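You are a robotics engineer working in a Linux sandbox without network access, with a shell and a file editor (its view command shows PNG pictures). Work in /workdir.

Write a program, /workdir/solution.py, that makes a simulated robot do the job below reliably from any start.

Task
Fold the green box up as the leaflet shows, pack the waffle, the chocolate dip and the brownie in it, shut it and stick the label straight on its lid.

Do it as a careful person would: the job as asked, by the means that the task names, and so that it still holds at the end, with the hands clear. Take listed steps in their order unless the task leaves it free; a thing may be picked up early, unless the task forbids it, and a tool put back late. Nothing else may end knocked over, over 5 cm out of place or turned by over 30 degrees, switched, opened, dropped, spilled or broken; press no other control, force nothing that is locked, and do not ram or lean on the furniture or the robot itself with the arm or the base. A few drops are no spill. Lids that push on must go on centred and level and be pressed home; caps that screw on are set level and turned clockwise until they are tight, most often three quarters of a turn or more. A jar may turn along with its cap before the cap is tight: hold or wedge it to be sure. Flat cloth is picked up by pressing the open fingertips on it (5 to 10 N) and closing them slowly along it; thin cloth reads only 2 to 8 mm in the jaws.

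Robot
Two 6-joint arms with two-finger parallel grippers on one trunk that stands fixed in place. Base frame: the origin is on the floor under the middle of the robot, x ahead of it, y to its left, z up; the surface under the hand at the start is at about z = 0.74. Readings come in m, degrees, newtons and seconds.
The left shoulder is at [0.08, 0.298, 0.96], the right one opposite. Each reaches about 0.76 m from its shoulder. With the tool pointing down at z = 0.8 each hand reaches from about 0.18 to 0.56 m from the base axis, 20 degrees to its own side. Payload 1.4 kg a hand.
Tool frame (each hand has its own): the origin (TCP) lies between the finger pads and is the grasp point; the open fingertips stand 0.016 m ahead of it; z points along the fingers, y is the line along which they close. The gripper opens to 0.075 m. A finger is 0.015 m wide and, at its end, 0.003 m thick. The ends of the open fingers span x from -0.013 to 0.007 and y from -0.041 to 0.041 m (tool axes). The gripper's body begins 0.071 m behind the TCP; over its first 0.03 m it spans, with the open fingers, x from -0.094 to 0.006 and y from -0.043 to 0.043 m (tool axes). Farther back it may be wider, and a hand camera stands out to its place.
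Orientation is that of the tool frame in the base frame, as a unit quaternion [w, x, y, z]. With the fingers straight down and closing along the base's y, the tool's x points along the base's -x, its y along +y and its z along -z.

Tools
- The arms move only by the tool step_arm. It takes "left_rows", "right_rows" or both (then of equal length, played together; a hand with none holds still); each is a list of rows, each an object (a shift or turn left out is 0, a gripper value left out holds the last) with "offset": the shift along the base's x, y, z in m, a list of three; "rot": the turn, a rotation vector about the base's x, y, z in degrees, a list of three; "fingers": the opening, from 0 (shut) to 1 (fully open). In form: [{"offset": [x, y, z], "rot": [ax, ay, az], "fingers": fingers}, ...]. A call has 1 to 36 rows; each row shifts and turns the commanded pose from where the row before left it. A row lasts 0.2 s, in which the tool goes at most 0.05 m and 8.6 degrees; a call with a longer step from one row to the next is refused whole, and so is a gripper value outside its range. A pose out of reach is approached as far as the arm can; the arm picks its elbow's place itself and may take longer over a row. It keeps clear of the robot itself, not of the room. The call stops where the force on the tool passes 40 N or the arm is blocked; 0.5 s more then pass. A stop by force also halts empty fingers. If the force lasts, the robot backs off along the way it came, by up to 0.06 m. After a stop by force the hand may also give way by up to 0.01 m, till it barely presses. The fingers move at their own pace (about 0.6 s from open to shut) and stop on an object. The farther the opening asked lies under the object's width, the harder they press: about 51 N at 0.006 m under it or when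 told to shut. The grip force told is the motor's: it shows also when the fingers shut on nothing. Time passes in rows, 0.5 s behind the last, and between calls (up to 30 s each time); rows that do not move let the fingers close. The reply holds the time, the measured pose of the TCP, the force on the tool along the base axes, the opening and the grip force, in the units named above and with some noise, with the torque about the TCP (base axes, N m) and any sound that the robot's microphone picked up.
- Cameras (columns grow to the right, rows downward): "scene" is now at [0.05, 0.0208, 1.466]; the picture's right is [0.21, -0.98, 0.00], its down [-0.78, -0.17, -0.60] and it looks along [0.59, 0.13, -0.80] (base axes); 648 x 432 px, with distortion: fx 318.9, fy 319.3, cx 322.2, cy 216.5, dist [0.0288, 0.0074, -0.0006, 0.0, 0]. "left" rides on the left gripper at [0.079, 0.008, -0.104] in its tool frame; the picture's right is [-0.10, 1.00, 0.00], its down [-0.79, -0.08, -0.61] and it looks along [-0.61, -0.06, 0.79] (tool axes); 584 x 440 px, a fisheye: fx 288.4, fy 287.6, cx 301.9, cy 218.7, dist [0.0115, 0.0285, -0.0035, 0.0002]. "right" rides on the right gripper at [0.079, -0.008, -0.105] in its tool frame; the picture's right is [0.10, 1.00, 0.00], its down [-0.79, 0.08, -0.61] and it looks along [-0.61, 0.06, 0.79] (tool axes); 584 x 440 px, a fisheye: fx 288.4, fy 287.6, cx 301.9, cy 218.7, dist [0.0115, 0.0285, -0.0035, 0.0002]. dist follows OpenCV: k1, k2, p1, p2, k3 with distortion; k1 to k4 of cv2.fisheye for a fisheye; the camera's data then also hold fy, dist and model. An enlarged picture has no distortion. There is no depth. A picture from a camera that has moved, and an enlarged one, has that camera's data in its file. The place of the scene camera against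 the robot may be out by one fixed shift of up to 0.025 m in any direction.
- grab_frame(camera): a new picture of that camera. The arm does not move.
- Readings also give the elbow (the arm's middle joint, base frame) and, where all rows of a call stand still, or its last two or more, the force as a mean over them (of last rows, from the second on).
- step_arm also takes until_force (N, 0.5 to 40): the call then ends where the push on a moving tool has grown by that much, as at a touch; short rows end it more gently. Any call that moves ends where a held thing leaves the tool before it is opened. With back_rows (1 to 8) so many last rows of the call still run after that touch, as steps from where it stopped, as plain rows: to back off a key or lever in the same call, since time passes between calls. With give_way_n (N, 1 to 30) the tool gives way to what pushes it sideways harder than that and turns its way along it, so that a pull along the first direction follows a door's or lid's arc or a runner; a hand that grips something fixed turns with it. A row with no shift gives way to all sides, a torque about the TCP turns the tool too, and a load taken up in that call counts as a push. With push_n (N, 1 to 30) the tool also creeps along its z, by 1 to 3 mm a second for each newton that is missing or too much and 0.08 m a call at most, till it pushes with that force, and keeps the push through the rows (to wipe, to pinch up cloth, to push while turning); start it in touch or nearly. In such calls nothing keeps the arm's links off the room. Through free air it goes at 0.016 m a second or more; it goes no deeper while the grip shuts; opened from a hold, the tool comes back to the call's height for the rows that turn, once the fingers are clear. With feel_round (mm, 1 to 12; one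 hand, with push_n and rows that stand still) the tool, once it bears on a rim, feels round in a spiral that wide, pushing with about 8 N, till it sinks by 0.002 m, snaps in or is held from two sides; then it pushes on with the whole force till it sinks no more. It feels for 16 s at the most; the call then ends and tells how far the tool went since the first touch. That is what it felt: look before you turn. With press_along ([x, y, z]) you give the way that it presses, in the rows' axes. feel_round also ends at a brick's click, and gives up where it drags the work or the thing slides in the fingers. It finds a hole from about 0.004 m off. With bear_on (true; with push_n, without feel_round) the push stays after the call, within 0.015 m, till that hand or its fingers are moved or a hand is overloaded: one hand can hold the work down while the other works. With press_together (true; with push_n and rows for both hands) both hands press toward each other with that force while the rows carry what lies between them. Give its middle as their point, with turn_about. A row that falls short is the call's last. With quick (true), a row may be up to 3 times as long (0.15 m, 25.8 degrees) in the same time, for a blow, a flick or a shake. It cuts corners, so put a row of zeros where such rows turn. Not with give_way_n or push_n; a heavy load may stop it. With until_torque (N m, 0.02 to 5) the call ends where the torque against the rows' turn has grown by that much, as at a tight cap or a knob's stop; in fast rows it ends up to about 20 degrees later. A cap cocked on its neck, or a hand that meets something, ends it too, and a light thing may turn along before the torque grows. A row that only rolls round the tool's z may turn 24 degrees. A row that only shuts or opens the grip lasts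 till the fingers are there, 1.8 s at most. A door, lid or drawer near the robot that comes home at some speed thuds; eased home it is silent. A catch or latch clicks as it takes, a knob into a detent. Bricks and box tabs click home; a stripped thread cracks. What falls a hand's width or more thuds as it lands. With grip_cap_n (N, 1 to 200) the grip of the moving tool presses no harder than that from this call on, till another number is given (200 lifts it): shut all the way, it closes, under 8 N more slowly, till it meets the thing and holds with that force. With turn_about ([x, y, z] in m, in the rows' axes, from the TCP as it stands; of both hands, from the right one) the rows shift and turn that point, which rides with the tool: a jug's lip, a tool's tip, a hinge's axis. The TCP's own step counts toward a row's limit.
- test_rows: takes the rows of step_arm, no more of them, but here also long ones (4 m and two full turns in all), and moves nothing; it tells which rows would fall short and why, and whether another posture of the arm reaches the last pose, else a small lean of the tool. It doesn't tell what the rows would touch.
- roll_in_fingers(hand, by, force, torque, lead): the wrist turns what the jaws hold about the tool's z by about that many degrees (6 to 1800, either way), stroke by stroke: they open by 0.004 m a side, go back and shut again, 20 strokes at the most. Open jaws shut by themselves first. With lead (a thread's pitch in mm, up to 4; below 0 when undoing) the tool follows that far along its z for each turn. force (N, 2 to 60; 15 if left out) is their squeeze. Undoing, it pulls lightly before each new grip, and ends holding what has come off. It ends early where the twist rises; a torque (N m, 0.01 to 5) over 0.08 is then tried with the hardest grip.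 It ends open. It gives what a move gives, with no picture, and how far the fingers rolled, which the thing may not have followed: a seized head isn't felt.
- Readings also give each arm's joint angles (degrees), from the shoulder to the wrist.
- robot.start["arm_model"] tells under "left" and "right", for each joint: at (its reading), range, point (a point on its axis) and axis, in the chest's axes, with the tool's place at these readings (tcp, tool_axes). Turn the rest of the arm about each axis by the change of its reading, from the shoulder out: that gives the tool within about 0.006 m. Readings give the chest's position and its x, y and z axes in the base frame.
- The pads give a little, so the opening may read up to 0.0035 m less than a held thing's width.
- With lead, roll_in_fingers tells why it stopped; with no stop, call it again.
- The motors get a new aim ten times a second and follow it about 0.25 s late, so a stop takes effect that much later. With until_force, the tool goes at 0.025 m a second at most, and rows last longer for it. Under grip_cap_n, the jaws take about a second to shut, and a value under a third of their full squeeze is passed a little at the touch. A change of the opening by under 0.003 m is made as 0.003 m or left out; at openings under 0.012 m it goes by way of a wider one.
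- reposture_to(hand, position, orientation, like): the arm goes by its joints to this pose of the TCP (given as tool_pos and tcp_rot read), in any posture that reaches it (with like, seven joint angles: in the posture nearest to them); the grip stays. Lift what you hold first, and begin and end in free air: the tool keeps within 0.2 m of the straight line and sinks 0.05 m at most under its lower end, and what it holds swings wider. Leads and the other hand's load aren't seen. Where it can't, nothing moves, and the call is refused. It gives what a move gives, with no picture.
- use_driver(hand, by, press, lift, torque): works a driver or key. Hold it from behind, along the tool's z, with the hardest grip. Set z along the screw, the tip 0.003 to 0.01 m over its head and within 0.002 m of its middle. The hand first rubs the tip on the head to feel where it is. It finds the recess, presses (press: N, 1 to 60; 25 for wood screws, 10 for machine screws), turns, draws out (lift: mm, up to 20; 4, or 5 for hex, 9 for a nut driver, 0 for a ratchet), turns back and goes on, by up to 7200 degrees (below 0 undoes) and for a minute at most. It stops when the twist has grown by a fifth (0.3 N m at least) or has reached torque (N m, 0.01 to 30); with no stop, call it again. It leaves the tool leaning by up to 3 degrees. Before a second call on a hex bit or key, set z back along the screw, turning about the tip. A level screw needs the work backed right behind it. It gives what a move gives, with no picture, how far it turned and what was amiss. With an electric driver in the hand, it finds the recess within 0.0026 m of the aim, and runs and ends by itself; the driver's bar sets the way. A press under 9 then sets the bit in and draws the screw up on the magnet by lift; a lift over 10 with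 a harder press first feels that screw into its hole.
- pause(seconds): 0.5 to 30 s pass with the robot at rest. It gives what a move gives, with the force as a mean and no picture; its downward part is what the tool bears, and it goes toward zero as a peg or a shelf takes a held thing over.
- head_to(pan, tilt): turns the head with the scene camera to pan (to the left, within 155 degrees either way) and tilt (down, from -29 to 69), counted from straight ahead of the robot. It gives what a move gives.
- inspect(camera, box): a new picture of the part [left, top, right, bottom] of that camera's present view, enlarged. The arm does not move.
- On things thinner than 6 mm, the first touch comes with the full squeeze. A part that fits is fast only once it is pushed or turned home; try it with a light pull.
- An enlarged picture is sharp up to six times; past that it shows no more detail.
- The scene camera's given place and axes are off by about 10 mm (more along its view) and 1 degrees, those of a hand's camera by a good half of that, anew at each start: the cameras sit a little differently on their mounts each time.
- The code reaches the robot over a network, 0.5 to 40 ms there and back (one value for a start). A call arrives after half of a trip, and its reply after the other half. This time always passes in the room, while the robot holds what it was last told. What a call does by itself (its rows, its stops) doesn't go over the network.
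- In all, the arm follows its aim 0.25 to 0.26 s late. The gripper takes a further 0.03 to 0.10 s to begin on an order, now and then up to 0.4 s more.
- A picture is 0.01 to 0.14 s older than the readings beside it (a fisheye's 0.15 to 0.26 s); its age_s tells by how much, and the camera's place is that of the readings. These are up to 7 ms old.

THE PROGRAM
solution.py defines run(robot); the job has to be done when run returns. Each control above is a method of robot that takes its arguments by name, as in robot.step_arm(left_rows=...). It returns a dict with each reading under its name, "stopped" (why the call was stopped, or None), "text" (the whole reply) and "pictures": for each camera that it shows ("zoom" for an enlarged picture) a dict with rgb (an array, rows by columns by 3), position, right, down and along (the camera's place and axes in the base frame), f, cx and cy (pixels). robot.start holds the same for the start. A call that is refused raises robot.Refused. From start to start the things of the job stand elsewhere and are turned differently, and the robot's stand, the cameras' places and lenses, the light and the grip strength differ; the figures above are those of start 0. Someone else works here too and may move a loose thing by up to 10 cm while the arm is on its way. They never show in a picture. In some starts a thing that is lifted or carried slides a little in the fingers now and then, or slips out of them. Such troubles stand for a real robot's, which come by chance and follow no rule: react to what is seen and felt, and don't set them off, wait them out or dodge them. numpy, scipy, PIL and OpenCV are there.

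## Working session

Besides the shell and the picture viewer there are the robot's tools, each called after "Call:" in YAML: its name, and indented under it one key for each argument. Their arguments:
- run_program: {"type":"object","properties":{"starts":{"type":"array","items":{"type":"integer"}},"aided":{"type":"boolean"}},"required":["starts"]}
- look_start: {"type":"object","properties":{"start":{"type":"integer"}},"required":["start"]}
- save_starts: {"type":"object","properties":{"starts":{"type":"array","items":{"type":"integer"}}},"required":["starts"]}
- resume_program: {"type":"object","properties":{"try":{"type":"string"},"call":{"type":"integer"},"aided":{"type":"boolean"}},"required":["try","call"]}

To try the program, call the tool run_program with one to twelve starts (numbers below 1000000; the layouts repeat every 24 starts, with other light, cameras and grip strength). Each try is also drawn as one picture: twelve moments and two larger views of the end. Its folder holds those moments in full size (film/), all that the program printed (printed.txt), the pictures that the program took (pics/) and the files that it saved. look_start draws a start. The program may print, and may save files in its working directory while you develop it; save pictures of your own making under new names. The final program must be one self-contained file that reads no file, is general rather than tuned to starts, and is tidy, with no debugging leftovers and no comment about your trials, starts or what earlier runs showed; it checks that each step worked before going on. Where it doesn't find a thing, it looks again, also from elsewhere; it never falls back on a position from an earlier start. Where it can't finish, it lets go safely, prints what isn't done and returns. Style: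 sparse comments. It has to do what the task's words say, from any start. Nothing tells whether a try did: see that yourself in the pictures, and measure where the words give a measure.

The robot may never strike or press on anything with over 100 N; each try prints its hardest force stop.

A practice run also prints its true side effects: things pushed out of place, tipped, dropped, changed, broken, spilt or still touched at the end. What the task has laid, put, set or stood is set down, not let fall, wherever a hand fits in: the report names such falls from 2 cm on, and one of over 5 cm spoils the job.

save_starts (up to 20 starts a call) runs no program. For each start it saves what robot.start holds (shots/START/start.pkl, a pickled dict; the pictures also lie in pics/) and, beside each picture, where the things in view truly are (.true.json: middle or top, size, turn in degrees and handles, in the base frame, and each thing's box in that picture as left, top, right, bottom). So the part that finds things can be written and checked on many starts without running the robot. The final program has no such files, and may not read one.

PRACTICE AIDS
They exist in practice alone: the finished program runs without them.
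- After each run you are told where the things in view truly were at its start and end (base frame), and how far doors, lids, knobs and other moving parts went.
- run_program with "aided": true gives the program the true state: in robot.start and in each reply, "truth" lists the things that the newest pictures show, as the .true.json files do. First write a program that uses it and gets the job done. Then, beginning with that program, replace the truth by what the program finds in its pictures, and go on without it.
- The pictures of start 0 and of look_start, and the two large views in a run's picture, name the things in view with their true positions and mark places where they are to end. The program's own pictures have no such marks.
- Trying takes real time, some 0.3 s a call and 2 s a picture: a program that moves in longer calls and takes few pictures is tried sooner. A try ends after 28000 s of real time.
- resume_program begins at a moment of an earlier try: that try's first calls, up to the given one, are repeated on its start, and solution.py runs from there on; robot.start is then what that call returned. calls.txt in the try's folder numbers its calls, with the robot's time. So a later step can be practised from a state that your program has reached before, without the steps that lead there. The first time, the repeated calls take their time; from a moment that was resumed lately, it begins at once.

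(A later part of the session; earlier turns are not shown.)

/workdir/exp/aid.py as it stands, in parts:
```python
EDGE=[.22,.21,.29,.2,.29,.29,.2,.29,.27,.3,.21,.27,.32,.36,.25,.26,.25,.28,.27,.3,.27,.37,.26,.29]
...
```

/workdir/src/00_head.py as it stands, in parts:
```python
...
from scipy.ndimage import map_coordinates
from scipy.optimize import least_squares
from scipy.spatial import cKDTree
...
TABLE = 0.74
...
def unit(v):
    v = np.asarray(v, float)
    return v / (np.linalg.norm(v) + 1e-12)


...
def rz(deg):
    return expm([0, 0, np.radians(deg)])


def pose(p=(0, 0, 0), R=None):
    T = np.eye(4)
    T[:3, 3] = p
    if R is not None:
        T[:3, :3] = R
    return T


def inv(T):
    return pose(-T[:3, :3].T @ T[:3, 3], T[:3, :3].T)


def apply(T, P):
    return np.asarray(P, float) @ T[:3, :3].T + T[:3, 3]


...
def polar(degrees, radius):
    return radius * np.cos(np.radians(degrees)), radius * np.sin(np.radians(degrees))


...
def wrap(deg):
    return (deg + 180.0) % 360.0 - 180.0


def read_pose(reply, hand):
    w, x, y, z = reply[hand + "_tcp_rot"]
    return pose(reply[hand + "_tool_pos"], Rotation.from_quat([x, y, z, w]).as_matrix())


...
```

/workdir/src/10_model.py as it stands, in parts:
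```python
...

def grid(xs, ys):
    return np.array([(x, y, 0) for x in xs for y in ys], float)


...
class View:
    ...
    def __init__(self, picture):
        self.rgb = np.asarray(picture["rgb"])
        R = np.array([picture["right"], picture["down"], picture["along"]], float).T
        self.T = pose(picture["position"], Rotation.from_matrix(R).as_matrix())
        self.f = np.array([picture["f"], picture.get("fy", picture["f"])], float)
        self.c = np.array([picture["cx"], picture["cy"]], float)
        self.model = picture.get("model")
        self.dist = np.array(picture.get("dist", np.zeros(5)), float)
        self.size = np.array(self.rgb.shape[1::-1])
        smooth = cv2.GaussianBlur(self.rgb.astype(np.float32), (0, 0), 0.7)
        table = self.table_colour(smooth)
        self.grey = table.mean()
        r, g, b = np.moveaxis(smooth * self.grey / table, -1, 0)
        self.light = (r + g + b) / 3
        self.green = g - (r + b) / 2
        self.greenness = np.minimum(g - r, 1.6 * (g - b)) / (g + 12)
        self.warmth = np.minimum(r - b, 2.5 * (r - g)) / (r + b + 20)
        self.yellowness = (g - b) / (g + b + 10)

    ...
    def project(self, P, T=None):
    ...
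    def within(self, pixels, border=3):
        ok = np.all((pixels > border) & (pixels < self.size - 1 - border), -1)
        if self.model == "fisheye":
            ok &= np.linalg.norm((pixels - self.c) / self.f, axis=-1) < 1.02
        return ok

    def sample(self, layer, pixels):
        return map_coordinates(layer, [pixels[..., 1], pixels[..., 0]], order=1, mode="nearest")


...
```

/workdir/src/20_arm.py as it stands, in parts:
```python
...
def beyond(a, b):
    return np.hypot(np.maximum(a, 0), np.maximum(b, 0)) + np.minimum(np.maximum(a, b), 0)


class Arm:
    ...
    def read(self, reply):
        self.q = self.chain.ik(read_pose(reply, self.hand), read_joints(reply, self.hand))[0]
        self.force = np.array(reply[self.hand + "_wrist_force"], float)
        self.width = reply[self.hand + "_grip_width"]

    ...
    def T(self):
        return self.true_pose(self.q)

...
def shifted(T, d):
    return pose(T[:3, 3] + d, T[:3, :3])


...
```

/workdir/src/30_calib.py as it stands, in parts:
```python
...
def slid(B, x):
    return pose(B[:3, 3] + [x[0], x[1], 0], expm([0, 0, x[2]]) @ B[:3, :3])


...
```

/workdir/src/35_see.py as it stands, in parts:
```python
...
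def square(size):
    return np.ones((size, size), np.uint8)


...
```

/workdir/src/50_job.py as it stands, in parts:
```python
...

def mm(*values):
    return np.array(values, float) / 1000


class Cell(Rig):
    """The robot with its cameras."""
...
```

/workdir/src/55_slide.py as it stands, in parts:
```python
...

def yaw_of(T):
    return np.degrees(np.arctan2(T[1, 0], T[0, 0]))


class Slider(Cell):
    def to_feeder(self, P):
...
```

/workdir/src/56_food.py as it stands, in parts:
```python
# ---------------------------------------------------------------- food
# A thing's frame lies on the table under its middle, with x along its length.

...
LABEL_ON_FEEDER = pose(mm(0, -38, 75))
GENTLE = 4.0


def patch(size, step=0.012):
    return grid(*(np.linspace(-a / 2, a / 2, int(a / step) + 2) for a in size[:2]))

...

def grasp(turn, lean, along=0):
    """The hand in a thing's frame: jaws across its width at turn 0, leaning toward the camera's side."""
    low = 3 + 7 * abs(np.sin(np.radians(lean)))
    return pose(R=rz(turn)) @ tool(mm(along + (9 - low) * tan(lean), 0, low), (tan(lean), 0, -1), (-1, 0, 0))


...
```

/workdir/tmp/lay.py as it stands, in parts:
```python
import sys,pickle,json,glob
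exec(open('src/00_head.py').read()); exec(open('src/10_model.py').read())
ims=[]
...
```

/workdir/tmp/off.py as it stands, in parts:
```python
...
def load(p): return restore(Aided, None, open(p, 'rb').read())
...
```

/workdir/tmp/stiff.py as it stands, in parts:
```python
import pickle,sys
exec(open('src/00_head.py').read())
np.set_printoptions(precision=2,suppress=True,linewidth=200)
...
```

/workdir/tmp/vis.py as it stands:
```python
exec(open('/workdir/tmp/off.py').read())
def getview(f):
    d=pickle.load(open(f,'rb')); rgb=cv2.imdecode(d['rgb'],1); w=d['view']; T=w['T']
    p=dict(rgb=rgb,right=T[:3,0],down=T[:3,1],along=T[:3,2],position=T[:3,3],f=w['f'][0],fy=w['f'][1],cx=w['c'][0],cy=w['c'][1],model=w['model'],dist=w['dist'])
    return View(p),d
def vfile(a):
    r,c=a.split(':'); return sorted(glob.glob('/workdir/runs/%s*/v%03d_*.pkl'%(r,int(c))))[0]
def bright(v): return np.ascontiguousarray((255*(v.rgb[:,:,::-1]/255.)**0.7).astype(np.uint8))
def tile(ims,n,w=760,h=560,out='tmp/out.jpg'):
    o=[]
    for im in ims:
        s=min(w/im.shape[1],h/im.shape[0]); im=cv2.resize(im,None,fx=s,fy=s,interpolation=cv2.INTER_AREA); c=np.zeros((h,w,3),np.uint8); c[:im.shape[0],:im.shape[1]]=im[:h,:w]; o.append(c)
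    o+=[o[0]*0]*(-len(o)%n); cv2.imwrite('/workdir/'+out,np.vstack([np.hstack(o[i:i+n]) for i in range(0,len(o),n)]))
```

View /workdir/tmp/out.jpg

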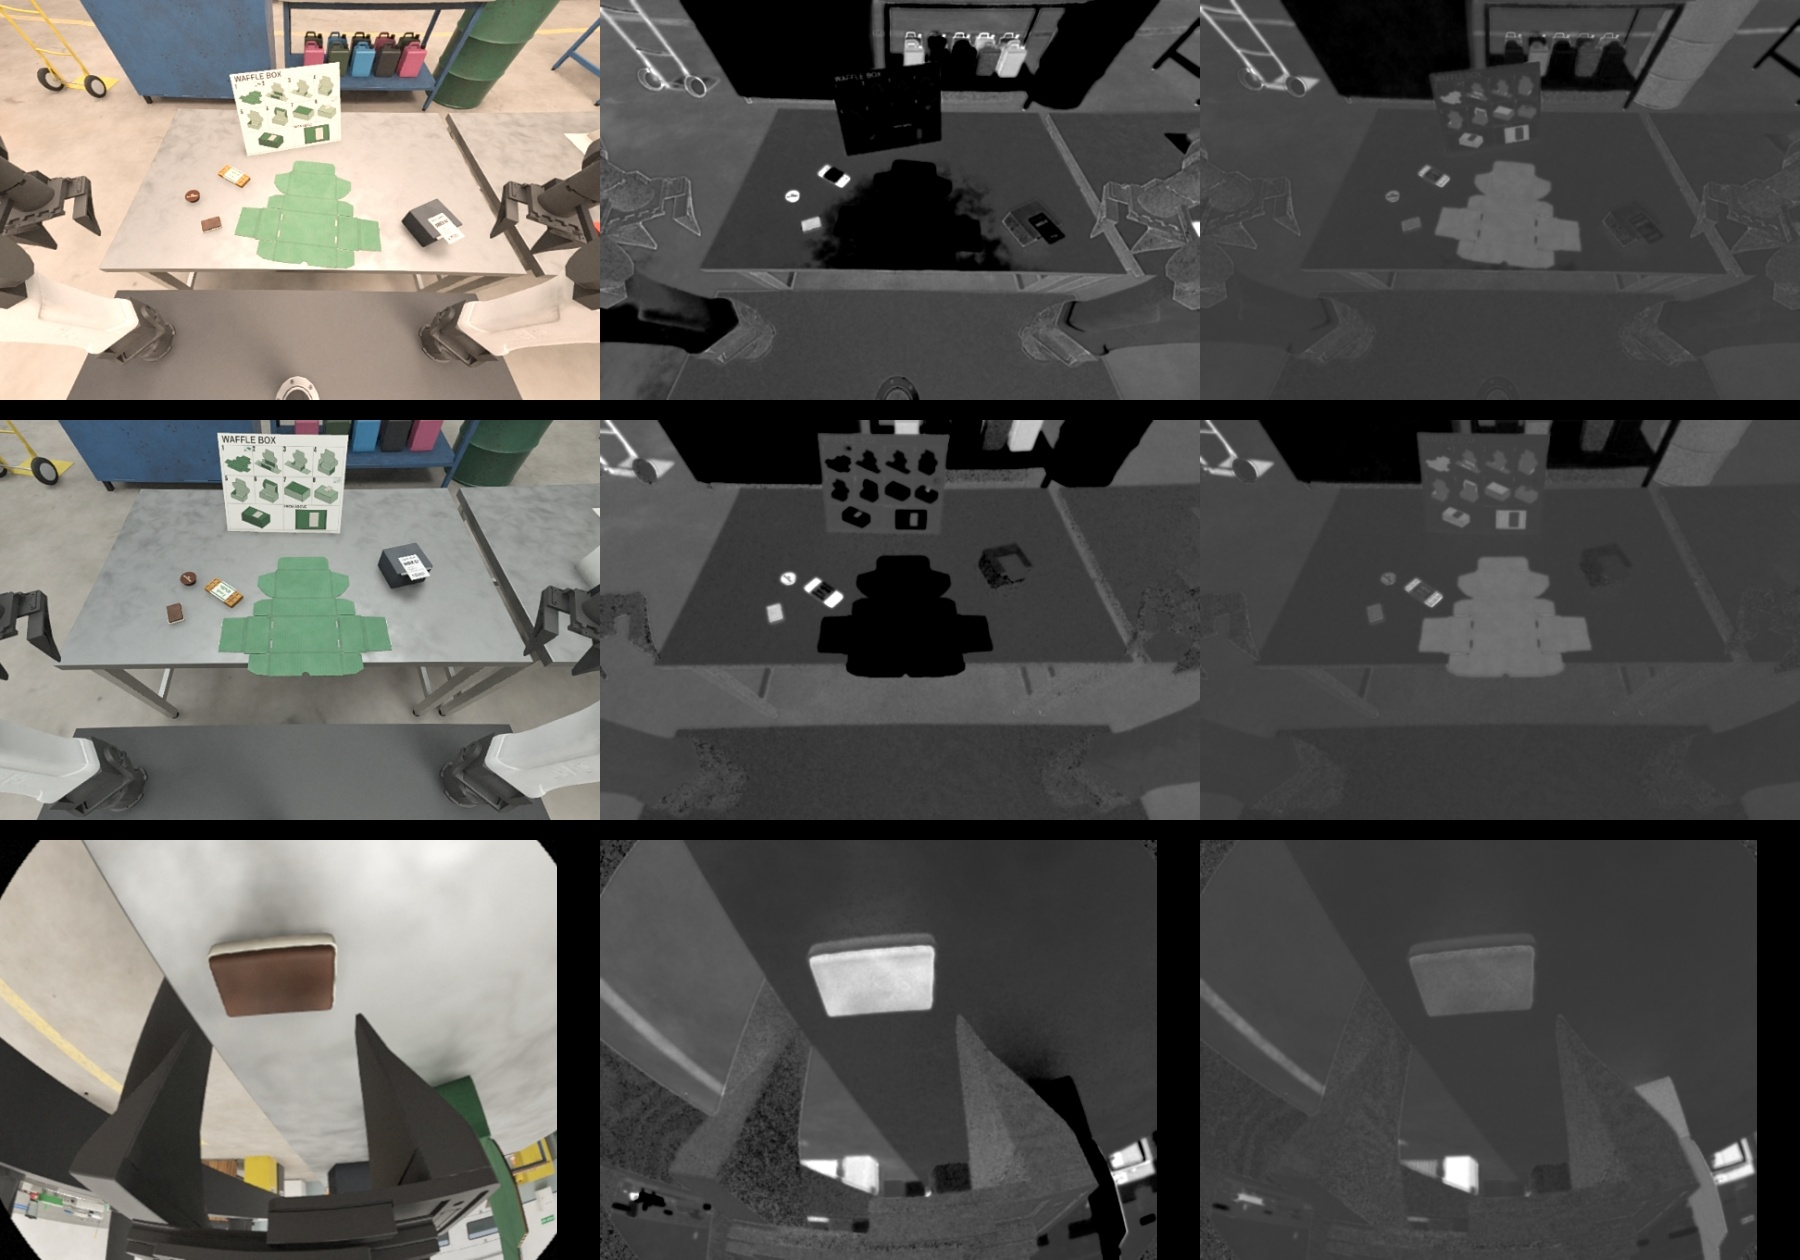

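```bash
cd /workdir && python3 - <<'E'
p='src/10_model.py'; s=open(p).read()
s=s.replace('''        r, g, b = np.moveaxis(smooth * self.grey / table, -1, 0)
''','''        balanced = smooth * self.grey / table
        r, g, b = np.moveaxis(np.where(smooth > 249, balanced.max(-1, keepdims=True), balanced), -1, 0)
''')
s=s.replace('''def grid(xs, ys):''','''def mm(*values):
    return np.array(values, float) / 1000


def grid(xs, ys):''')
open(p,'w').write(s)
p='src/50_job.py'; s=open(p).read()
s=s.replace('''def mm(*values):
    return np.array(values, float) / 1000


''','')
open(p,'w').write(s)
p='src/56_food.py'; s=open(p).read()
a=s.index("# A thing's frame"); b=s.index("def grasp(")
s=s[:a]+"\nGENTLE = 4.0\n\n\n"+s[b:]
open(p,'w').write(s)
p='src/55_slide.py'; s=open(p).read()
s=s.replace('''def yaw_of(T):
    return np.degrees(np.arctan2(T[1, 0], T[0, 0]))


''','')
open(p,'w').write(s)
p='src/00_head.py'; s=open(p).read()
s=s.replace('''def read_pose(''','''def yaw_of(T):
    return np.degrees(np.arctan2(T[1, 0], T[0, 0]))


def read_pose(''')
s=s.replace("from scipy.optimize import least_squares","from scipy.optimize import least_squares, minimize")
open(p,'w').write(s)
E
cat > src/36_things.py <<'E'
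# ---------------------------------------------------------------- seeing the other things
# A thing's frame lies on the table under its middle, with x along its length.
# The label's frame lies in its middle, with y from the free end toward the feeder.

FOOD = {"waffle": mm(120, 56, 18), "chocolate dip": mm(52, 52, 17), "brownie": mm(65, 45, 16)}
FEEDER = mm(120, 118, 75)
LABEL = mm(60, 90, 0)
LABEL_ON_FEEDER = pose(mm(0, -38, 75))


def patch(size, step=0.012):
    return grid(*(np.linspace(-a / 2, a / 2, int(a / step) + 2) for a in size[:2]))


def distance(F, size, P):
    """How far these points lie outside a thing's footprint."""
    Q = np.abs(apply(inv(F), P)[..., :2]) - size[:2] / 2
    return beyond(Q[..., 0], Q[..., 1])


def oblong(x0, x1, y0, y1):
    return mm((x0, y0, 0), (x1, y0, 0), (x1, y1, 0), (x0, y1, 0))


class Mark:
    """Flat patches of one colour, by which a thing is known. The colour goes down its sides from `top` to `foot`."""

    def __init__(self, patches, top, foot, turns):
        self.patches, self.top, self.foot, self.turns = patches, top, foot, turns
        sides = [(a, b, int(np.linalg.norm(b - a) / 0.003)) for P in patches for a, b in zip(P, np.roll(P, -1, 0))]
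        self.rim = np.concatenate([np.linspace(a, b, 2 * n + 1)[1::2] for a, b, n in sides])
        self.out = np.concatenate([[np.cross(unit(b - a), (0, 0, 1))] * n for a, b, n in sides])

    def stencil(self, yaw, cell):
        half = int(np.linalg.norm(self.rim, axis=1).max() / cell) + 5
        shape = np.zeros((2 * half + 1,) * 2, np.uint8)
        for P in self.patches:
            cv2.fillPoly(shape, [np.round(((P @ rz(yaw).T)[:, :2] / cell + half) * 8).astype(np.int32)], 1, shift=3)
        return (2 * shape.astype(np.float32) - cv2.dilate(shape, square(7))) / shape.sum()

    def find(self, view, layer, where, z=TABLE, cell=0.003):
        """How well the best place matches, and that place; `where` tells which points are searched."""
        P = grid(np.arange(0.1, 0.95, cell), np.arange(-0.7, 0.8, cell)).reshape(-1, len(np.arange(-0.7, 0.8, cell)), 3).transpose(1, 0, 2)
        pixels = view.project(P + [0, 0, z + self.top])
        seen = (view.sample(layer, pixels) * view.within(pixels) * where(P + [0, 0, z])).astype(np.float32)
        found = [(most, pose(P[row, col] + [0, 0, z], rz(yaw))) for yaw in self.turns
                 for _, most, _, (col, row) in [cv2.minMaxLoc(cv2.filter2D(seen, -1, self.stencil(yaw, cell), borderType=cv2.BORDER_CONSTANT))]]
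        return max(found, key=lambda f: f[0])

    def fit(self, view, layer, F, hidden, reaches=(0.008, 0.004, 0.002)):
        """The step in the layer across the outline at its best place near F, and that place."""
        facing = np.sum((apply(inv(F), view.T[:3, 3]) - self.rim) * self.out, 1) > 0
        rim = self.rim + np.outer(np.where(facing, self.foot, self.top), (0, 0, 1))

        def step(x, reach):
            pixels = view.project(apply(slid(F, x * [1, 1, 20]), rim + np.multiply.outer(np.linspace(-reach, reach, 6), self.out)))
            values = view.sample(layer, pixels)
            shown = view.within(pixels).all(0) & (view.sample(hidden, pixels) == 0).all(0)
            return -(values[:3] - values[3:]).mean(0) @ shown / max(shown.sum(), len(rim) / 2)

        for reach in reaches:
            best = minimize(step, np.zeros(3), reach, "Nelder-Mead", options={"initial_simplex": reach * np.tril(np.ones((4, 3)), -1), "xatol": 1e-4, "fatol": 1})
            F = slid(F, best.x * [1, 1, 20])
        return -best.fun, F


MARKS = {
    "waffle": Mark([oblong(-60, -31, -28, 28), oblong(31, 60, -28, 28)], 0.018, 0.001, range(0, 180, 10)),
    "chocolate dip": Mark([mm(*[(*polar(a, 26), 0) for a in range(0, 360, 15)])], 0.017, 0.015, [0]),
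    "brownie": Mark([oblong(-31.5, 31.5, -21.5, 21.5)], 0.016, 0.01, range(0, 180, 15)),
    "feeder": Mark([mm((-60, -45, 0), (-30, -45, 0), (-30, 7, 0), (30, 7, 0), (30, -45, 0), (60, -45, 0), (60, 59, 0), (-60, 59, 0))],
                   0.075, 0.075, range(-180, 180, 6)),
    "label": Mark([oblong(-30, 30, -45, 45)], 0, 0, range(0, 180, 10)),
}


def between(layer, low, high):
    return np.clip((layer - low) / (high - low), 0, 1)


def food_layer(view, name):
    orange = between(view.yellowness, 0.14, 0.26)
    return between(view.warmth, 0.04, 0.16) * (orange if name == "waffle" else 1 - between(view.yellowness, 0.25, 0.35))


def paper_layer(view):
    """Brightness on a scale that ends at the label's white, with its print wiped out."""
    return np.log(view.light + 10)
E
cat > tmp/w4.py <<'E'
exec(open('/workdir/tmp/vis.py').read())
import time
names=sys.argv[1].split(',')
for f in sorted(glob.glob('runs/08*/v*.pkl')):
    d=pickle.load(open(f,'rb'))
    if not d['tag'].startswith('close') or d['tag'][6:] not in names: continue
    v,d=getview(f); n=d['tag'][6:]
    if n not in d['truth']: print(f,'not in truth'); continue
    t=d['truth'][n]; Ft=d['toff']@pose([*t['centre'][:2],TABLE],rz(t['yaw'])); Ft[2,3]=TABLE
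    L=food_layer(v,n); t0=time.time()
    s,F=MARKS[n].fit(v,L,slid(Ft,[0.004,-0.003,0.06]),np.zeros_like(L))
    E=inv(Ft)@F
    print(f[5:-8],n,'%.2f'%s,(F[:2,3]-Ft[:2,3])*1000,E[:2,3]*1000,'%.1f'%yaw_of(E),'tilt',t['tilt'],'%.2fs'%(time.time()-t0))
E
python3 tmp/w4.py "waffle,brownie,chocolate dip" | awk 'NR%2==0'
```

```text
080_start25/v106 brownie 0.53 [-6.7  8.2] [-10.5  -1.1] 1.0 tilt 0 0.04s
080_start28/v049 chocolate dip 0.80 [-1.3  4. ] [3.3 2.7] -5.5 tilt 0 0.03s
080_start28/v360 waffle 0.45 [1.6 2.7] [-2.7 -1.7] 0.3 tilt 0 0.03s
080_start28/v439 brownie 0.47 [-3.3 -0.7] [3.3 1. ] 0.7 tilt 0 0.04s
080_start30/v438 waffle 0.46 [5.2 7.7] [ 8.3 -4.1] 1.2 tilt 0 0.03s
080_start30/v515 brownie 0.74 [ 6.6 14. ] [-0.7 15.5] 0.2 tilt 0 0.03s
080_start37/v102 waffle 0.42 [-3.1  3.7] [-3.8 -3. ] 0.1 tilt 0 0.04s
080_start37/v202 waffle 0.43 [0.6 3.5] [-3.5  0.7] 0.6 tilt 0 0.04s
080_start37/v603 waffle 0.44 [0.1 3.4] [-3.4  0.2] 1.2 tilt 0 0.04s
080_start37/v670 brownie 0.36 [-11.6   7.6] [-12.6   5.8] 0.1 tilt 0 0.03s
080_start38/v044 waffle 0.25 [-0.5  7.1] [ 1.4 -7. ] -0.3 tilt 0 0.04s
080_start47/v134 brownie 0.54 [-5.   3.3] [-2.9  5.2] -0.6 tilt 0 0.03s
080_start47/v171 waffle 0.28 [-0.9  5.2] [3.5 4. ] 1.0 tilt 0 0.04s
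080_start47/v489 chocolate dip 0.80 [-3.5  3.8] [5.  1.2] -7.2 tilt 0 0.03s
081_start27/v044 chocolate dip 0.69 [-3.4  1.6] [-2.  -3.2] -6.7 tilt 0 0.03s
081_start27/v078 waffle 0.33 [-0.5 -0. ] [-0.  -0.5] 0.8 tilt 0 0.03s
081_start32/v073 waffle 0.35 [0.3 0.3] [ 0.4 -0.1] 2.6 tilt 0 0.04s
081_start40/v044 waffle 0.22 [-0.4  4. ] [-2.2  3.4] -4.6 tilt 0 0.03s
081_start40/v458 chocolate dip 0.74 [-1.8  3.6] [-1.2  3.8] 16.9 tilt 0 0.03s
081_start45/v044 waffle 0.26 [7.6 5.2] [ 8.8 -2.9] 3.5 tilt 0 0.03s
081_start45/v427 chocolate dip 0.67 [15.1  0.5] [ 10.6 -10.8] 4.9 tilt 0 0.03s
081_start49/v044 chocolate dip 0.54 [-1.1  3.2] [-0.8  3.3] -8.6 tilt 0 0.04s
081_start49/v104 brownie 0.54 [-1.5  3.9] [-4.1  0.8] -0.6 tilt 0 0.03s
081_start53/v344 waffle 0.27 [1.4 4.2] [ 4.3 -1.1] 0.5 tilt 0 0.04s
081_start53/v420 brownie 0.39 [-3.2 -0.2] [1.8 2.6] 1.0 tilt 0 0.04s
081_start55/v082 brownie 0.43 [-4.  -2.8] [-4.6 -1.6] 0.5 tilt 0 0.03s
081_start55/v126 waffle 0.28 [0.9 3.8] [3.4 2.1] 0.0 tilt 0 0.03s
081_start55/v456 waffle 0.25 [-3.8 -0.9] [ 0.2 -3.9] -5.9 tilt 0 0.04s
081_start55/v507 chocolate dip 0.79 [0.  4.1] [-1.2 -3.9] 7.2 tilt 0 0.03s
081_start62/v385 waffle 0.47 [-7.4  4.9] [ 0.7 -8.9] -0.3 tilt 0 0.04s
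081_start62/v459 brownie 0.53 [1.4 6. ] [ 1.  -6.1] -0.1 tilt 0 0.03s
```

```bash
cd /workdir && cat > tmp/w5.py <<'E'
exec(open('/workdir/tmp/vis.py').read())
ims=[]
def rim_draw(v,im,F,m,col):
    facing=np.sum((apply(inv(F), v.T[:3, 3]) - m.rim) * m.out, 1) > 0
    for p in v.project(apply(F,m.rim+np.outer(np.where(facing,m.foot,m.top),(0,0,1)))): cv2.circle(im,tuple(np.round(p*2*4).astype(int)+2),4,col,-1,shift=2)
for a in sys.argv[1:]:
    v,d=getview(vfile(a)); n=d['tag'][6:]; t=d['truth'][n]; Ft=d['toff']@pose([*t['centre'][:2],TABLE],rz(t['yaw'])); Ft[2,3]=TABLE
    L=food_layer(v,n); s,F=MARKS[n].fit(v,L,Ft,np.zeros_like(L))
    c=v.project(F[:3,3]).astype(int)*2
    for im in (bright(v),cv2.cvtColor((L*200).astype(np.uint8),cv2.COLOR_GRAY2BGR)):
        im=cv2.resize(im,None,fx=2,fy=2); rim_draw(v,im,F,MARKS[n],(0,0,255)); y=max(0,c[1]-220); ims.append(im[y:y+440,max(0,c[0]-220):c[0]+220])
tile(ims,4,440,440)
E
python3 tmp/w5.py 081_start40:44 081_start55:456 081_start45:427 080_start30:515 080_start30:438 080_start37:670
```

```text
(no output)
```

View /workdir/tmp/out.jpg

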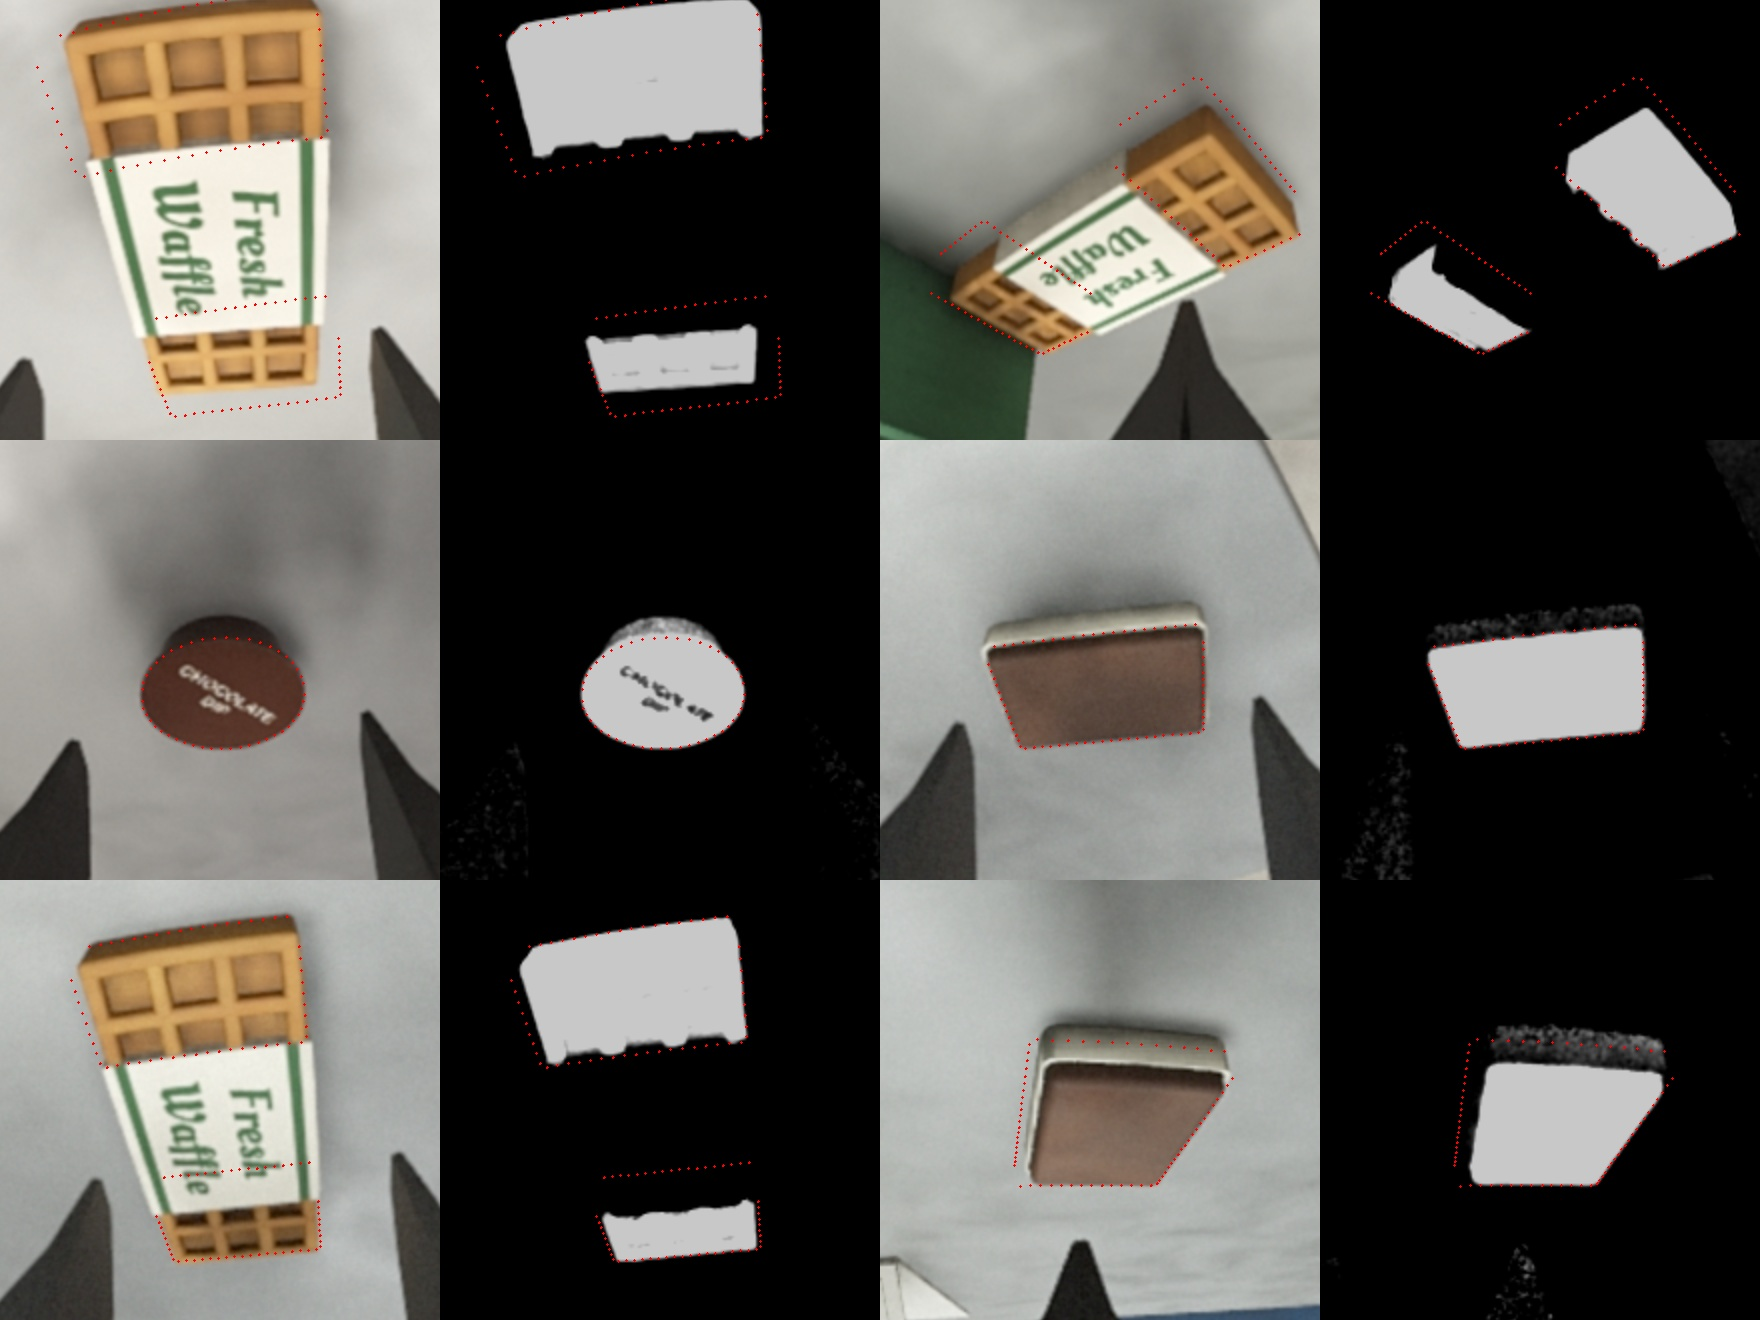

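```bash
cd /workdir && python3 - <<'E'
p='src/36_things.py'; s=open(p).read()
a=s.index("    def fit(self, view, layer, F"); b=s.index("MARKS = {")
s=s[:a]+'''    def fit(self, view, layer, F, hidden, reaches=(0.012, 0.006, 0.003)):
        """The step in the layer across the outline at its best place near F, and that place."""
        facing = np.sum((apply(inv(F), view.T[:3, 3]) - self.rim) * self.out, 1) > 0
        rim = self.rim + np.outer(np.where(facing & (np.sum(self.rim * self.out, 1) > 0), self.foot, self.top), (0, 0, 1))
        # A hand's camera is near enough to tell the distance by the thing's size.
        away = unit(F[:3, 3] - view.T[:3, 3]) * (view.model == "fisheye")

        def place(x):
            return shifted(slid(F, x[:3] * [1, 1, 20]), x[3] * away)

        def step(x, reach):
            pixels = view.project(apply(place(x), rim + np.multiply.outer(np.linspace(-reach, reach, 6), self.out)))
            values = view.sample(layer, pixels)
            shown = view.within(pixels).all(0) & (view.sample(hidden, pixels) == 0).all(0)
            return 200 * x[3] ** 2 - (values[:3] - values[3:]).mean(0) @ shown / max(shown.sum(), len(rim) / 2)

        x = np.zeros(4)
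        for reach in reaches:
            best = minimize(step, x, reach, "Nelder-Mead", options={"initial_simplex": x + reach * np.eye(5, 4), "xatol": 1e-4, "fatol": 1})
            x = best.x
        return -best.fun, place(x)


'''+s[b:]
open(p,'w').write(s)
E
cat > tmp/w6.py <<'E'
exec(open('/workdir/tmp/vis.py').read())
n=sys.argv[1]; D=[]
for f in sorted(glob.glob('runs/0[78]*/v*.pkl')):
    d=pickle.load(open(f,'rb'))
    if d['tag']!='close '+n or n not in d['truth'] or f[5:8]<'079': continue
    v,d=getview(f); t=d['truth'][n]; Ft=d['toff']@pose([*t['centre'][:2],TABLE],rz(t['yaw'])); Ft[2,3]=TABLE
    D.append([v,food_layer(v,n),Ft,Ft])
D=D[::max(1,len(D)//16)]
def mk(p):
    if n=='waffle': return Mark([oblong(-p[0],-p[2],-p[1],p[1]),oblong(p[2],p[0],-p[1],p[1])],p[3]/1000,p[4]/1000,[0])
    if n=='brownie': return Mark([oblong(-p[0],p[0],-p[1],p[1])],.016,p[2]/1000,[0])
    return Mark([mm(*[(*polar(a,p[0]),0) for a in range(0,360,15)])],.017,p[1]/1000,[0])
p=np.array({'waffle':[58,25,32,16,1.],'brownie':[31,21,10.],'chocolate dip':[26,14.]}[n])
def total(p,upd=False):
    m=mk(p); R=[m.fit(v,L,F,0*L,(0.006,0.003) if upd else (0.003,)) for v,L,F,_ in D]
    if upd:
        for d,r in zip(D,R): d[2]=r[1].copy()
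    return np.mean([r[0] for r in R]),np.array([(r[1][:3,3]-d[3][:3,3])*1000 for r,d in zip(R,D)])
for it in range(3):
    s,e=total(p,True); print(p,'%.3f'%s,e.mean(0),e.std(0))
    for k in range(len(p)):
        c=[(total(p+np.eye(len(p))[k]*dd)[0],dd) for dd in (-1.5/(it+1),0,1.5/(it+1))]; p[k]+=max(c)[1]
E
(python3 tmp/w6.py waffle > tmp/a.txt & python3 tmp/w6.py brownie; python3 tmp/w6.py "chocolate dip"; wait; cat tmp/a.txt)
```

```text
[31. 21. 10.] 0.846 [ 0.3  5.5 -4.3] [3.1 4.1 3.8]
[31.  21.  11.5] 0.883 [-0.3  5.  -3.5] [2.5 3.4 3.9]
[31.  21.  11.5] 0.883 [-0.3  5.  -3.5] [2.5 3.4 3.9]
[26. 14.] 0.873 [ 0.6  3.  -1.4] [4.1 2.4 2.7]
[26. 14.] 0.876 [ 0.6  3.  -1.4] [4.1 2.4 2.9]
[26. 14.] 0.875 [ 0.6  3.  -1.4] [4.1 2.4 2.9]
[58. 25. 32. 16.  1.] 0.777 [-1.4  2.6  2.1] [2.2 2.6 3.5]
[56.5 25.  30.5 16.   2.5] 0.808 [-3.2  2.3  5.2] [3.3 2.9 3.7]
[56.5 25.  31.2 16.8  2.5] 0.814 [-2.9  2.4  4.1] [3.  2.9 3.6]
```

```bash
cd /workdir && python3 - <<'E'
p='src/36_things.py'; s=open(p).read()
a=s.index("MARKS = {")
s=s[:a]+'''MARKS = {
    "waffle": Mark([oblong(-58.5, -32.3, -26, 26), oblong(32.3, 58.5, -26, 26)], 0.017, 0.0025, range(0, 180, 10)),
    "chocolate dip": Mark([mm(*[(*polar(a, 26), 0) for a in range(0, 360, 15)])], 0.017, 0.014, [0]),
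    "brownie": Mark([oblong(-30.6, 30.6, -20.7, 20.7)], 0.016, 0.0115, range(0, 180, 15)),
    "feeder": Mark([oblong(-60, 60, -50, 59)], 0.045, 0.045, [0]),
    "label": Mark([oblong(-30, 30, -45, 45)], 0, 0, range(0, 180, 8)),
}


def between(layer, low, high):
    return np.clip((layer - low) / (high - low), 0, 1)


def food_layer(view, name):
    hue = between(view.yellowness, 0.14, 0.26) if name == "waffle" else between(view.yellowness, 0.35, 0.25)
    return between(view.warmth, 0.04, 0.16) * hue


def find_food(view, where):
    """The places of the foods that show; the two brown ones are told apart by their outlines."""
    food, nowhere = {}, np.zeros_like(view.light)
    for names in (["waffle"], *[["chocolate dip", "brownie"]] * 2):
        def free(P):
            return np.all([where(P)] + [distance(F, FOOD[name], P) > 0.002 for name, F in food.items()], 0)

        found = [(MARKS[name].find(view, food_layer(view, name), free), name) for name in names if name not in food]
        (match, F), name = max(found, key=lambda f: f[0][0])
        if match > 0.4:
            food[name] = MARKS[name].fit(view, food_layer(view, name), F, nowhere, (0.008, 0.004))[1]
        MATCH[name] = match, [round(f[0][0], 2) for f in found]
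    return food


MATCH = {}


def table_edges(view):
    """The table's front edge (x) and its left edge (y), as far as it matters."""
    def edge(P, places):
        pixels = view.project(P + [0, 0, TABLE])
        shade = view.sample(np.log(view.light + 10), pixels) + 3 * view.sample(view.warmth, pixels) * [[0]]
        step = np.nanmedian(np.where(view.within(pixels), np.abs(np.gradient(shade, axis=0)), np.nan), 1)
        return places, step

    xs, ys = np.arange(0.44, 0.15, -0.003), np.arange(0.45, 0.8, 0.003)
    return (edge(grid(xs, np.arange(-0.4, 0.5, 0.01)).reshape(len(xs), -1, 3), xs),
            edge(grid(np.arange(0.4, 0.8, 0.01), ys).reshape(-1, len(ys), 3).transpose(1, 0, 2), ys))
'''
open(p,'w').write(s)
E
cat > tmp/w7.py <<'E'
exec(open('/workdir/tmp/vis.py').read())
import time,warnings; warnings.simplefilter('ignore')
mode=sys.argv[1]
for f in sorted(glob.glob('runs/0[78]*/v*.pkl')):
    if f[5:8]<'079': continue
    d=pickle.load(open(f,'rb'))
    if d['tag']!='survey' or (mode=='edge' and f[-7:-4]!='001'): continue
    v,d=getview(f)
    if mode=='edge':
        k=int(f.split('start')[1].split('/')[0])%24
        print(f[5:-13],EDGE[k],'toff %.0f'%(d['toff'][0,3]*1000),*[[ (round(a,3),round(b,2)) for a,b,l,r in zip(p[1:],s[1:],s,s[2:]) if b>0.02 and b>l and b>=r][:3] for p,s in table_edges(v)]); continue
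    B=d['B']; t0=time.time(); k=int(f.split('start')[1].split('/')[0])%24
    food=find_food(v,lambda P:(P[...,0]>EDGE[k])&(P[...,0]<0.86)&(P[...,1]<0.66)&(P[...,1]>-0.3)&((distance(B,mm(210,130),P)>0.01)|(d['angles']['outerL']<80)))
    out=[]
    for n in FOOD:
        t=d['known'].get(n); Ft=d['toff']@pose([*t['centre'][:2],TABLE],rz(t['yaw'])); inbox=distance(B,mm(200,120),Ft[None,:3,3])[0]<0 and d['angles']['outerL']>80
        if n in food:
            e=(food[n][:2,3]-Ft[:2,3])*1000; a=wrap(2*(yaw_of(food[n])-yaw_of(Ft)))/2*(n!='chocolate dip')
            R.append([n,*e,a,MATCH[n][0]]) if 'R' in globals() else globals().update(R=[])
            if inbox or np.linalg.norm(e)>6 or abs(a)>5 or MATCH[n][0]<0.6: out.append('%s %s %.0f %s %s'%(n,e,a,MATCH[n],inbox))
        elif not inbox: out.append('%s MISSED %s'%(n,MATCH.get(n)))
    if out: print(f[5:-8],*out,'%.1fs'%(time.time()-t0))
if mode!='edge':
    for n in FOOD: A=np.array([r[1:] for r in R if r[0]==n]); print(n,len(A),A.mean(0),A.std(0),A[:,3].min())
E
export OMP_NUM_THREADS=1; python3 tmp/w7.py edge > tmp/a.txt & python3 tmp/w7.py food | cut -c1-220; wait; cat tmp/a.txt | sed 's/np.float[0-9]*//g'
```

```text
079_start13/v042 brownie [-5.7 -3.5] 1 (0.8185603618621826, [0.82]) False 0.7s
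079_start13/v061 brownie [-6.1 -3.3] -0 (0.8178908228874207, [0.82]) False 0.8s
079_start13/v108 brownie [-5.8 -3.5] 1 (0.8142392039299011, [0.81]) False 0.8s
079_start13/v757 waffle MISSED (0.0, [0.0]) 0.7s
079_start19/v042 brownie [-2.1 -5.7] 0 (0.836476743221283, [0.84]) False 0.7s
079_start19/v066 brownie [-2.2 -5.7] -0 (0.8401204347610474, [0.84]) False 0.8s
079_start19/v112 waffle [-4.1 -5. ] -2 (0.7412413358688354, [0.74]) False brownie [-2.3 -6. ] -0 (0.838238000869751, [0.84]) False 0.8s
079_start19/v382 brownie [-2.3 -5.9] -0 (0.8408066630363464, [0.84]) False 0.8s
079_start19/v411 brownie [-2.3 -6. ] -0 (0.8416830897331238, [0.84]) False 0.7s
079_start19/v412 brownie [-2.1 -5.9] -0 (0.8379175066947937, [0.84]) False 0.7s
079_start19/v439 brownie [-2.4 -5.9] -0 (0.8396857976913452, [0.61, 0.84]) False 0.6s
079_start19/v440 brownie [-2.5 -6. ] -1 (0.8398352265357971, [0.61, 0.84]) False 0.6s
079_start2/v042 waffle [-1.8 -1.6] 1 (0.5899599194526672, [0.59]) False 0.7s
079_start2/v071 waffle [-1.6 -1.6] 1 (0.5842912793159485, [0.58]) False 0.8s
079_start2/v115 waffle [-1.6 -1.6] 1 (0.58692467212677, [0.59]) False 0.7s
079_start2/v154 waffle [-0.3 -2.4] 0 (0.5913233757019043, [0.59]) False 0.8s
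079_start3/v042 waffle [-2.3 -0.9] 5 (0.6385439038276672, [0.64]) False 0.8s
079_start3/v065 waffle [-2.5 -0.7] 6 (0.6415425539016724, [0.64]) False 0.7s
079_start9/v042 waffle [-1.4 -1. ] 5 (0.6182221174240112, [0.62]) False 0.8s
080_start25/v042 waffle [-5.5 -5.1] -0 (0.7564372420310974, [0.76]) False 0.7s
080_start25/v071 waffle [-5.6 -5. ] 0 (0.7527634501457214, [0.75]) False 0.7s
080_start25/v131 waffle [-5.5 -4.9] -0 (0.7537500262260437, [0.75]) False 0.7s
080_start25/v436 waffle MISSED (0.018654653802514076, [0.02]) brownie MISSED (0.15920355916023254, [0.16]) 0.7s
080_start28/v042 waffle [-0.9  1.7] 2 (0.5727189779281616, [0.57]) False 0.7s
080_start28/v047 waffle [-1.1  1.8] 2 (0.5728763937950134, [0.57]) False 0.8s
080_start28/v075 waffle [-0.9  1.7] 2 (0.5728597640991211, [0.57]) False 0.7s
080_start28/v099 waffle [-0.7  1.7] 2 (0.5746190547943115, [0.57]) False 0.7s
080_start28/v358 waffle [-0.8  1.2] 2 (0.5733669400215149, [0.57]) False 0.7s
080_start29/v292 waffle MISSED (0.04301027953624725, [0.04]) chocolate dip MISSED (0.2956114411354065, [0.3, 0.24]) brownie MISSED (0.8430399298667908, [0.81, 0.84]) 0.7s
080_start31/v042 waffle [-2.  -0.2] 1 (0.5691030025482178, [0.57]) False 0.7s
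080_start37/v042 brownie [-5.8 -3.4] 1 (0.8101008534431458, [0.81]) False 0.8s
080_start37/v074 brownie [-6.  -3.4] 1 (0.8119105696678162, [0.81]) False 0.7s
080_start37/v129 brownie [-5.9 -3.4] 1 (0.8111217617988586, [0.81]) False 0.7s
080_start37/v169 waffle [-6.2 -3.5] 1 (0.7225242257118225, [0.72]) False brownie [-5.4 -4.1] 0 (0.8041492104530334, [0.8]) False 0.8s
080_start37/v228 brownie [-5.2 -4.4] 1 (0.7956225275993347, [0.8]) False 0.8s
080_start37/v259 brownie [-5.2 -4.4] 1 (0.7957239747047424, [0.8]) False 0.8s
080_start37/v601 brownie [-5.1 -4.4] 1 (0.8000861406326294, [0.8]) False 0.8s
080_start37/v631 brownie [-5.4 -4.4] 1 (0.799083948135376, [0.8]) False 0.7s
080_start37/v632 brownie [-5.5 -4.4] 1 (0.7959932088851929, [0.8]) False 0.7s
080_start37/v667 brownie [-5.4 -4.4] 1 (0.7991787195205688, [0.61, 0.8]) False 0.6s
080_start37/v668 brownie [-5.2 -4.4] 1 (0.7995778918266296, [0.61, 0.8]) False 0.6s
080_start38/v411 waffle MISSED (0.09470442682504654, [0.09]) chocolate dip MISSED (0.30218833684921265, [0.3]) 0.6s
080_start47/v072 waffle [-4.8  1.9] 1 (0.5956469178199768, [0.6]) False 0.8s
080_start47/v156 waffle [-4.6  1.7] 1 (0.599750280380249, [0.6]) False 0.8s
081_start27/v327 chocolate dip MISSED (0.396454781293869, [0.4, 0.34]) brownie MISSED (0.8523384928703308, [0.85]) 0.8s
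081_start32/v282 brownie MISSED (0.31054121255874634, [0.31]) 0.7s
081_start35/v367 brownie [-4.  -4.7] -1 (0.6837992668151855, [0.68]) False 0.7s
081_start49/v042 waffle [-5.4 -5.1] -0 (0.7523365020751953, [0.75]) False 0.7s
081_start49/v073 waffle [-5.3 -5.1] -0 (0.7583369612693787, [0.76]) False 0.7s
081_start49/v102 waffle [-5.3 -5.1] -0 (0.7554112076759338, [0.76]) False 0.7s
081_start49/v132 waffle [-5.4 -5. ] 0 (0.7553717494010925, [0.76]) False 0.7s
081_start49/v345 waffle [-5.4 -5.2] -0 (0.6710510849952698, [0.67]) False chocolate dip [-2.4 -1.2] 0 (0.5473122000694275, [0.55, 0.47]) False brownie MISSED (0.06598617881536484, [0.07]) 0.8s
081_start54/v287 brownie MISSED (0.12010897696018219, [0.12]) 0.8s
081_start55/v042 waffle [-1.8 -0.6] 1 (0.5807843208312988, [0.58]) False 0.7s
081_start55/v080 waffle [-1.7 -0.8] 0 (0.5748156905174255, [0.57]) False 0.7s
081_start55/v111 waffle [-1.8 -0.6] 1 (0.5805018544197083, [0.58]) False 0.7s
081_start55/v124 waffle [-1.6 -2.2] -1 (0.5890941619873047, [0.59]) False 0.7s
081_start55/v147 waffle [-1.2 -3.2] 0 (0.5714402794837952, [0.57]) False 0.7s
081_start55/v414 waffle [-1.5 -2.8] 1 (0.5722271203994751, [0.57]) False 0.7s
081_start55/v454 waffle [-5.4 -2.8] 0 (0.6772656440734863, [0.68]) False 0.7s
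waffle 92 [-2.7 -2.   0.6  0.7] [1.7 1.9 1.9 0.1] 0.5691030025482178
chocolate dip 120 [-1.8 -3.1  0.   0.8] [1.4 1.3 0.  0. ] 0.5473122000694275
brownie 147 [-2.2 -3.6  0.3  0.8] [1.7 1.4 0.8 0. ] 0.6837992668151855
079_start0 0.22 toff -4 [((0.248), (0.46)), ((0.179), (0.1))] [((0.747), (0.06))]
079_start13 0.36 toff -3 [((0.347), (0.33)), ((0.335), (0.07)), ((0.182), (0.15))] [((0.645), (0.05))]
079_start16 0.25 toff 5 [((0.251), (0.29)), ((0.242), (0.08)), ((0.191), (0.03))] []
079_start19 0.3 toff -2 [((0.299), (0.37)), ((0.287), (0.11)), ((0.185), (0.13))] [((0.588), (0.06))]
079_start2 0.29 toff 2 [((0.302), (0.3)), ((0.29), (0.07)), ((0.188), (0.14))] [((0.597), (0.02))]
079_start3 0.2 toff 4 [((0.203), (0.36))] [((0.648), (0.02))]
079_start6 0.2 toff -8 [((0.194), (0.31)), ((0.185), (0.13)), ((0.179), (0.08))] [((0.693), (0.07))]
079_start9 0.3 toff -1 [((0.299), (0.2)), ((0.293), (0.09)), ((0.287), (0.03))] [((0.606), (0.03))]
080_start25 0.21 toff 1 [((0.2), (0.18)), ((0.188), (0.05))] [((0.684), (0.03))]
080_start28 0.29 toff 11 [((0.311), (0.47)), ((0.299), (0.09)), ((0.2), (0.14))] [((0.597), (0.03))]
080_start29 0.29 toff -6 [((0.293), (0.23)), ((0.284), (0.08)), ((0.182), (0.09))] [((0.696), (0.05))]
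080_start30 0.2 toff -7 [((0.197), (0.33)), ((0.185), (0.14))] [((0.693), (0.04))]
080_start31 0.29 toff -6 [((0.296), (0.2)), ((0.29), (0.26)), ((0.182), (0.07))] [((0.738), (0.07))]
080_start37 0.36 toff -1 [((0.35), (0.29)), ((0.185), (0.11))] [((0.645), (0.03))]
080_start38 0.25 toff 4 [((0.257), (0.13)), ((0.248), (0.09)), ((0.194), (0.03))] [((0.63), (0.02))]
080_start47 0.29 toff -3 [((0.299), (0.3)), ((0.287), (0.05)), ((0.185), (0.12))] [((0.693), (0.07))]
081_start27 0.2 toff 4 [((0.203), (0.33))] [((0.648), (0.03))]
081_start32 0.27 toff 0 [((0.248), (0.33)), ((0.239), (0.1)), ((0.188), (0.1))] [((0.597), (0.03))]
081_start35 0.27 toff -7 [((0.242), (0.34)), ((0.233), (0.08)), ((0.179), (0.08))] [((0.648), (0.05))]
081_start40 0.25 toff 4 [((0.254), (0.38)), ((0.245), (0.08)), ((0.188), (0.1))] [((0.645), (0.03))]
081_start45 0.37 toff -10 [((0.338), (0.26)), ((0.326), (0.04)), ((0.179), (0.13))] [((0.651), (0.03))]
081_start49 0.21 toff -4 [((0.197), (0.56)), ((0.182), (0.16))] [((0.69), (0.04))]
081_start53 0.29 toff -7 [((0.293), (0.34)), ((0.281), (0.1)), ((0.179), (0.1))] [((0.693), (0.05))]
081_start54 0.2 toff -8 [((0.194), (0.48)), ((0.179), (0.09))] [((0.696), (0.06))]
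081_start55 0.29 toff -4 [((0.296), (0.38)), ((0.284), (0.12)), ((0.185), (0.09))] [((0.744), (0.04))]
081_start62 0.25 toff 5 [((0.254), (0.1)), ((0.248), (0.1))] [((0.63), (0.03))]
```

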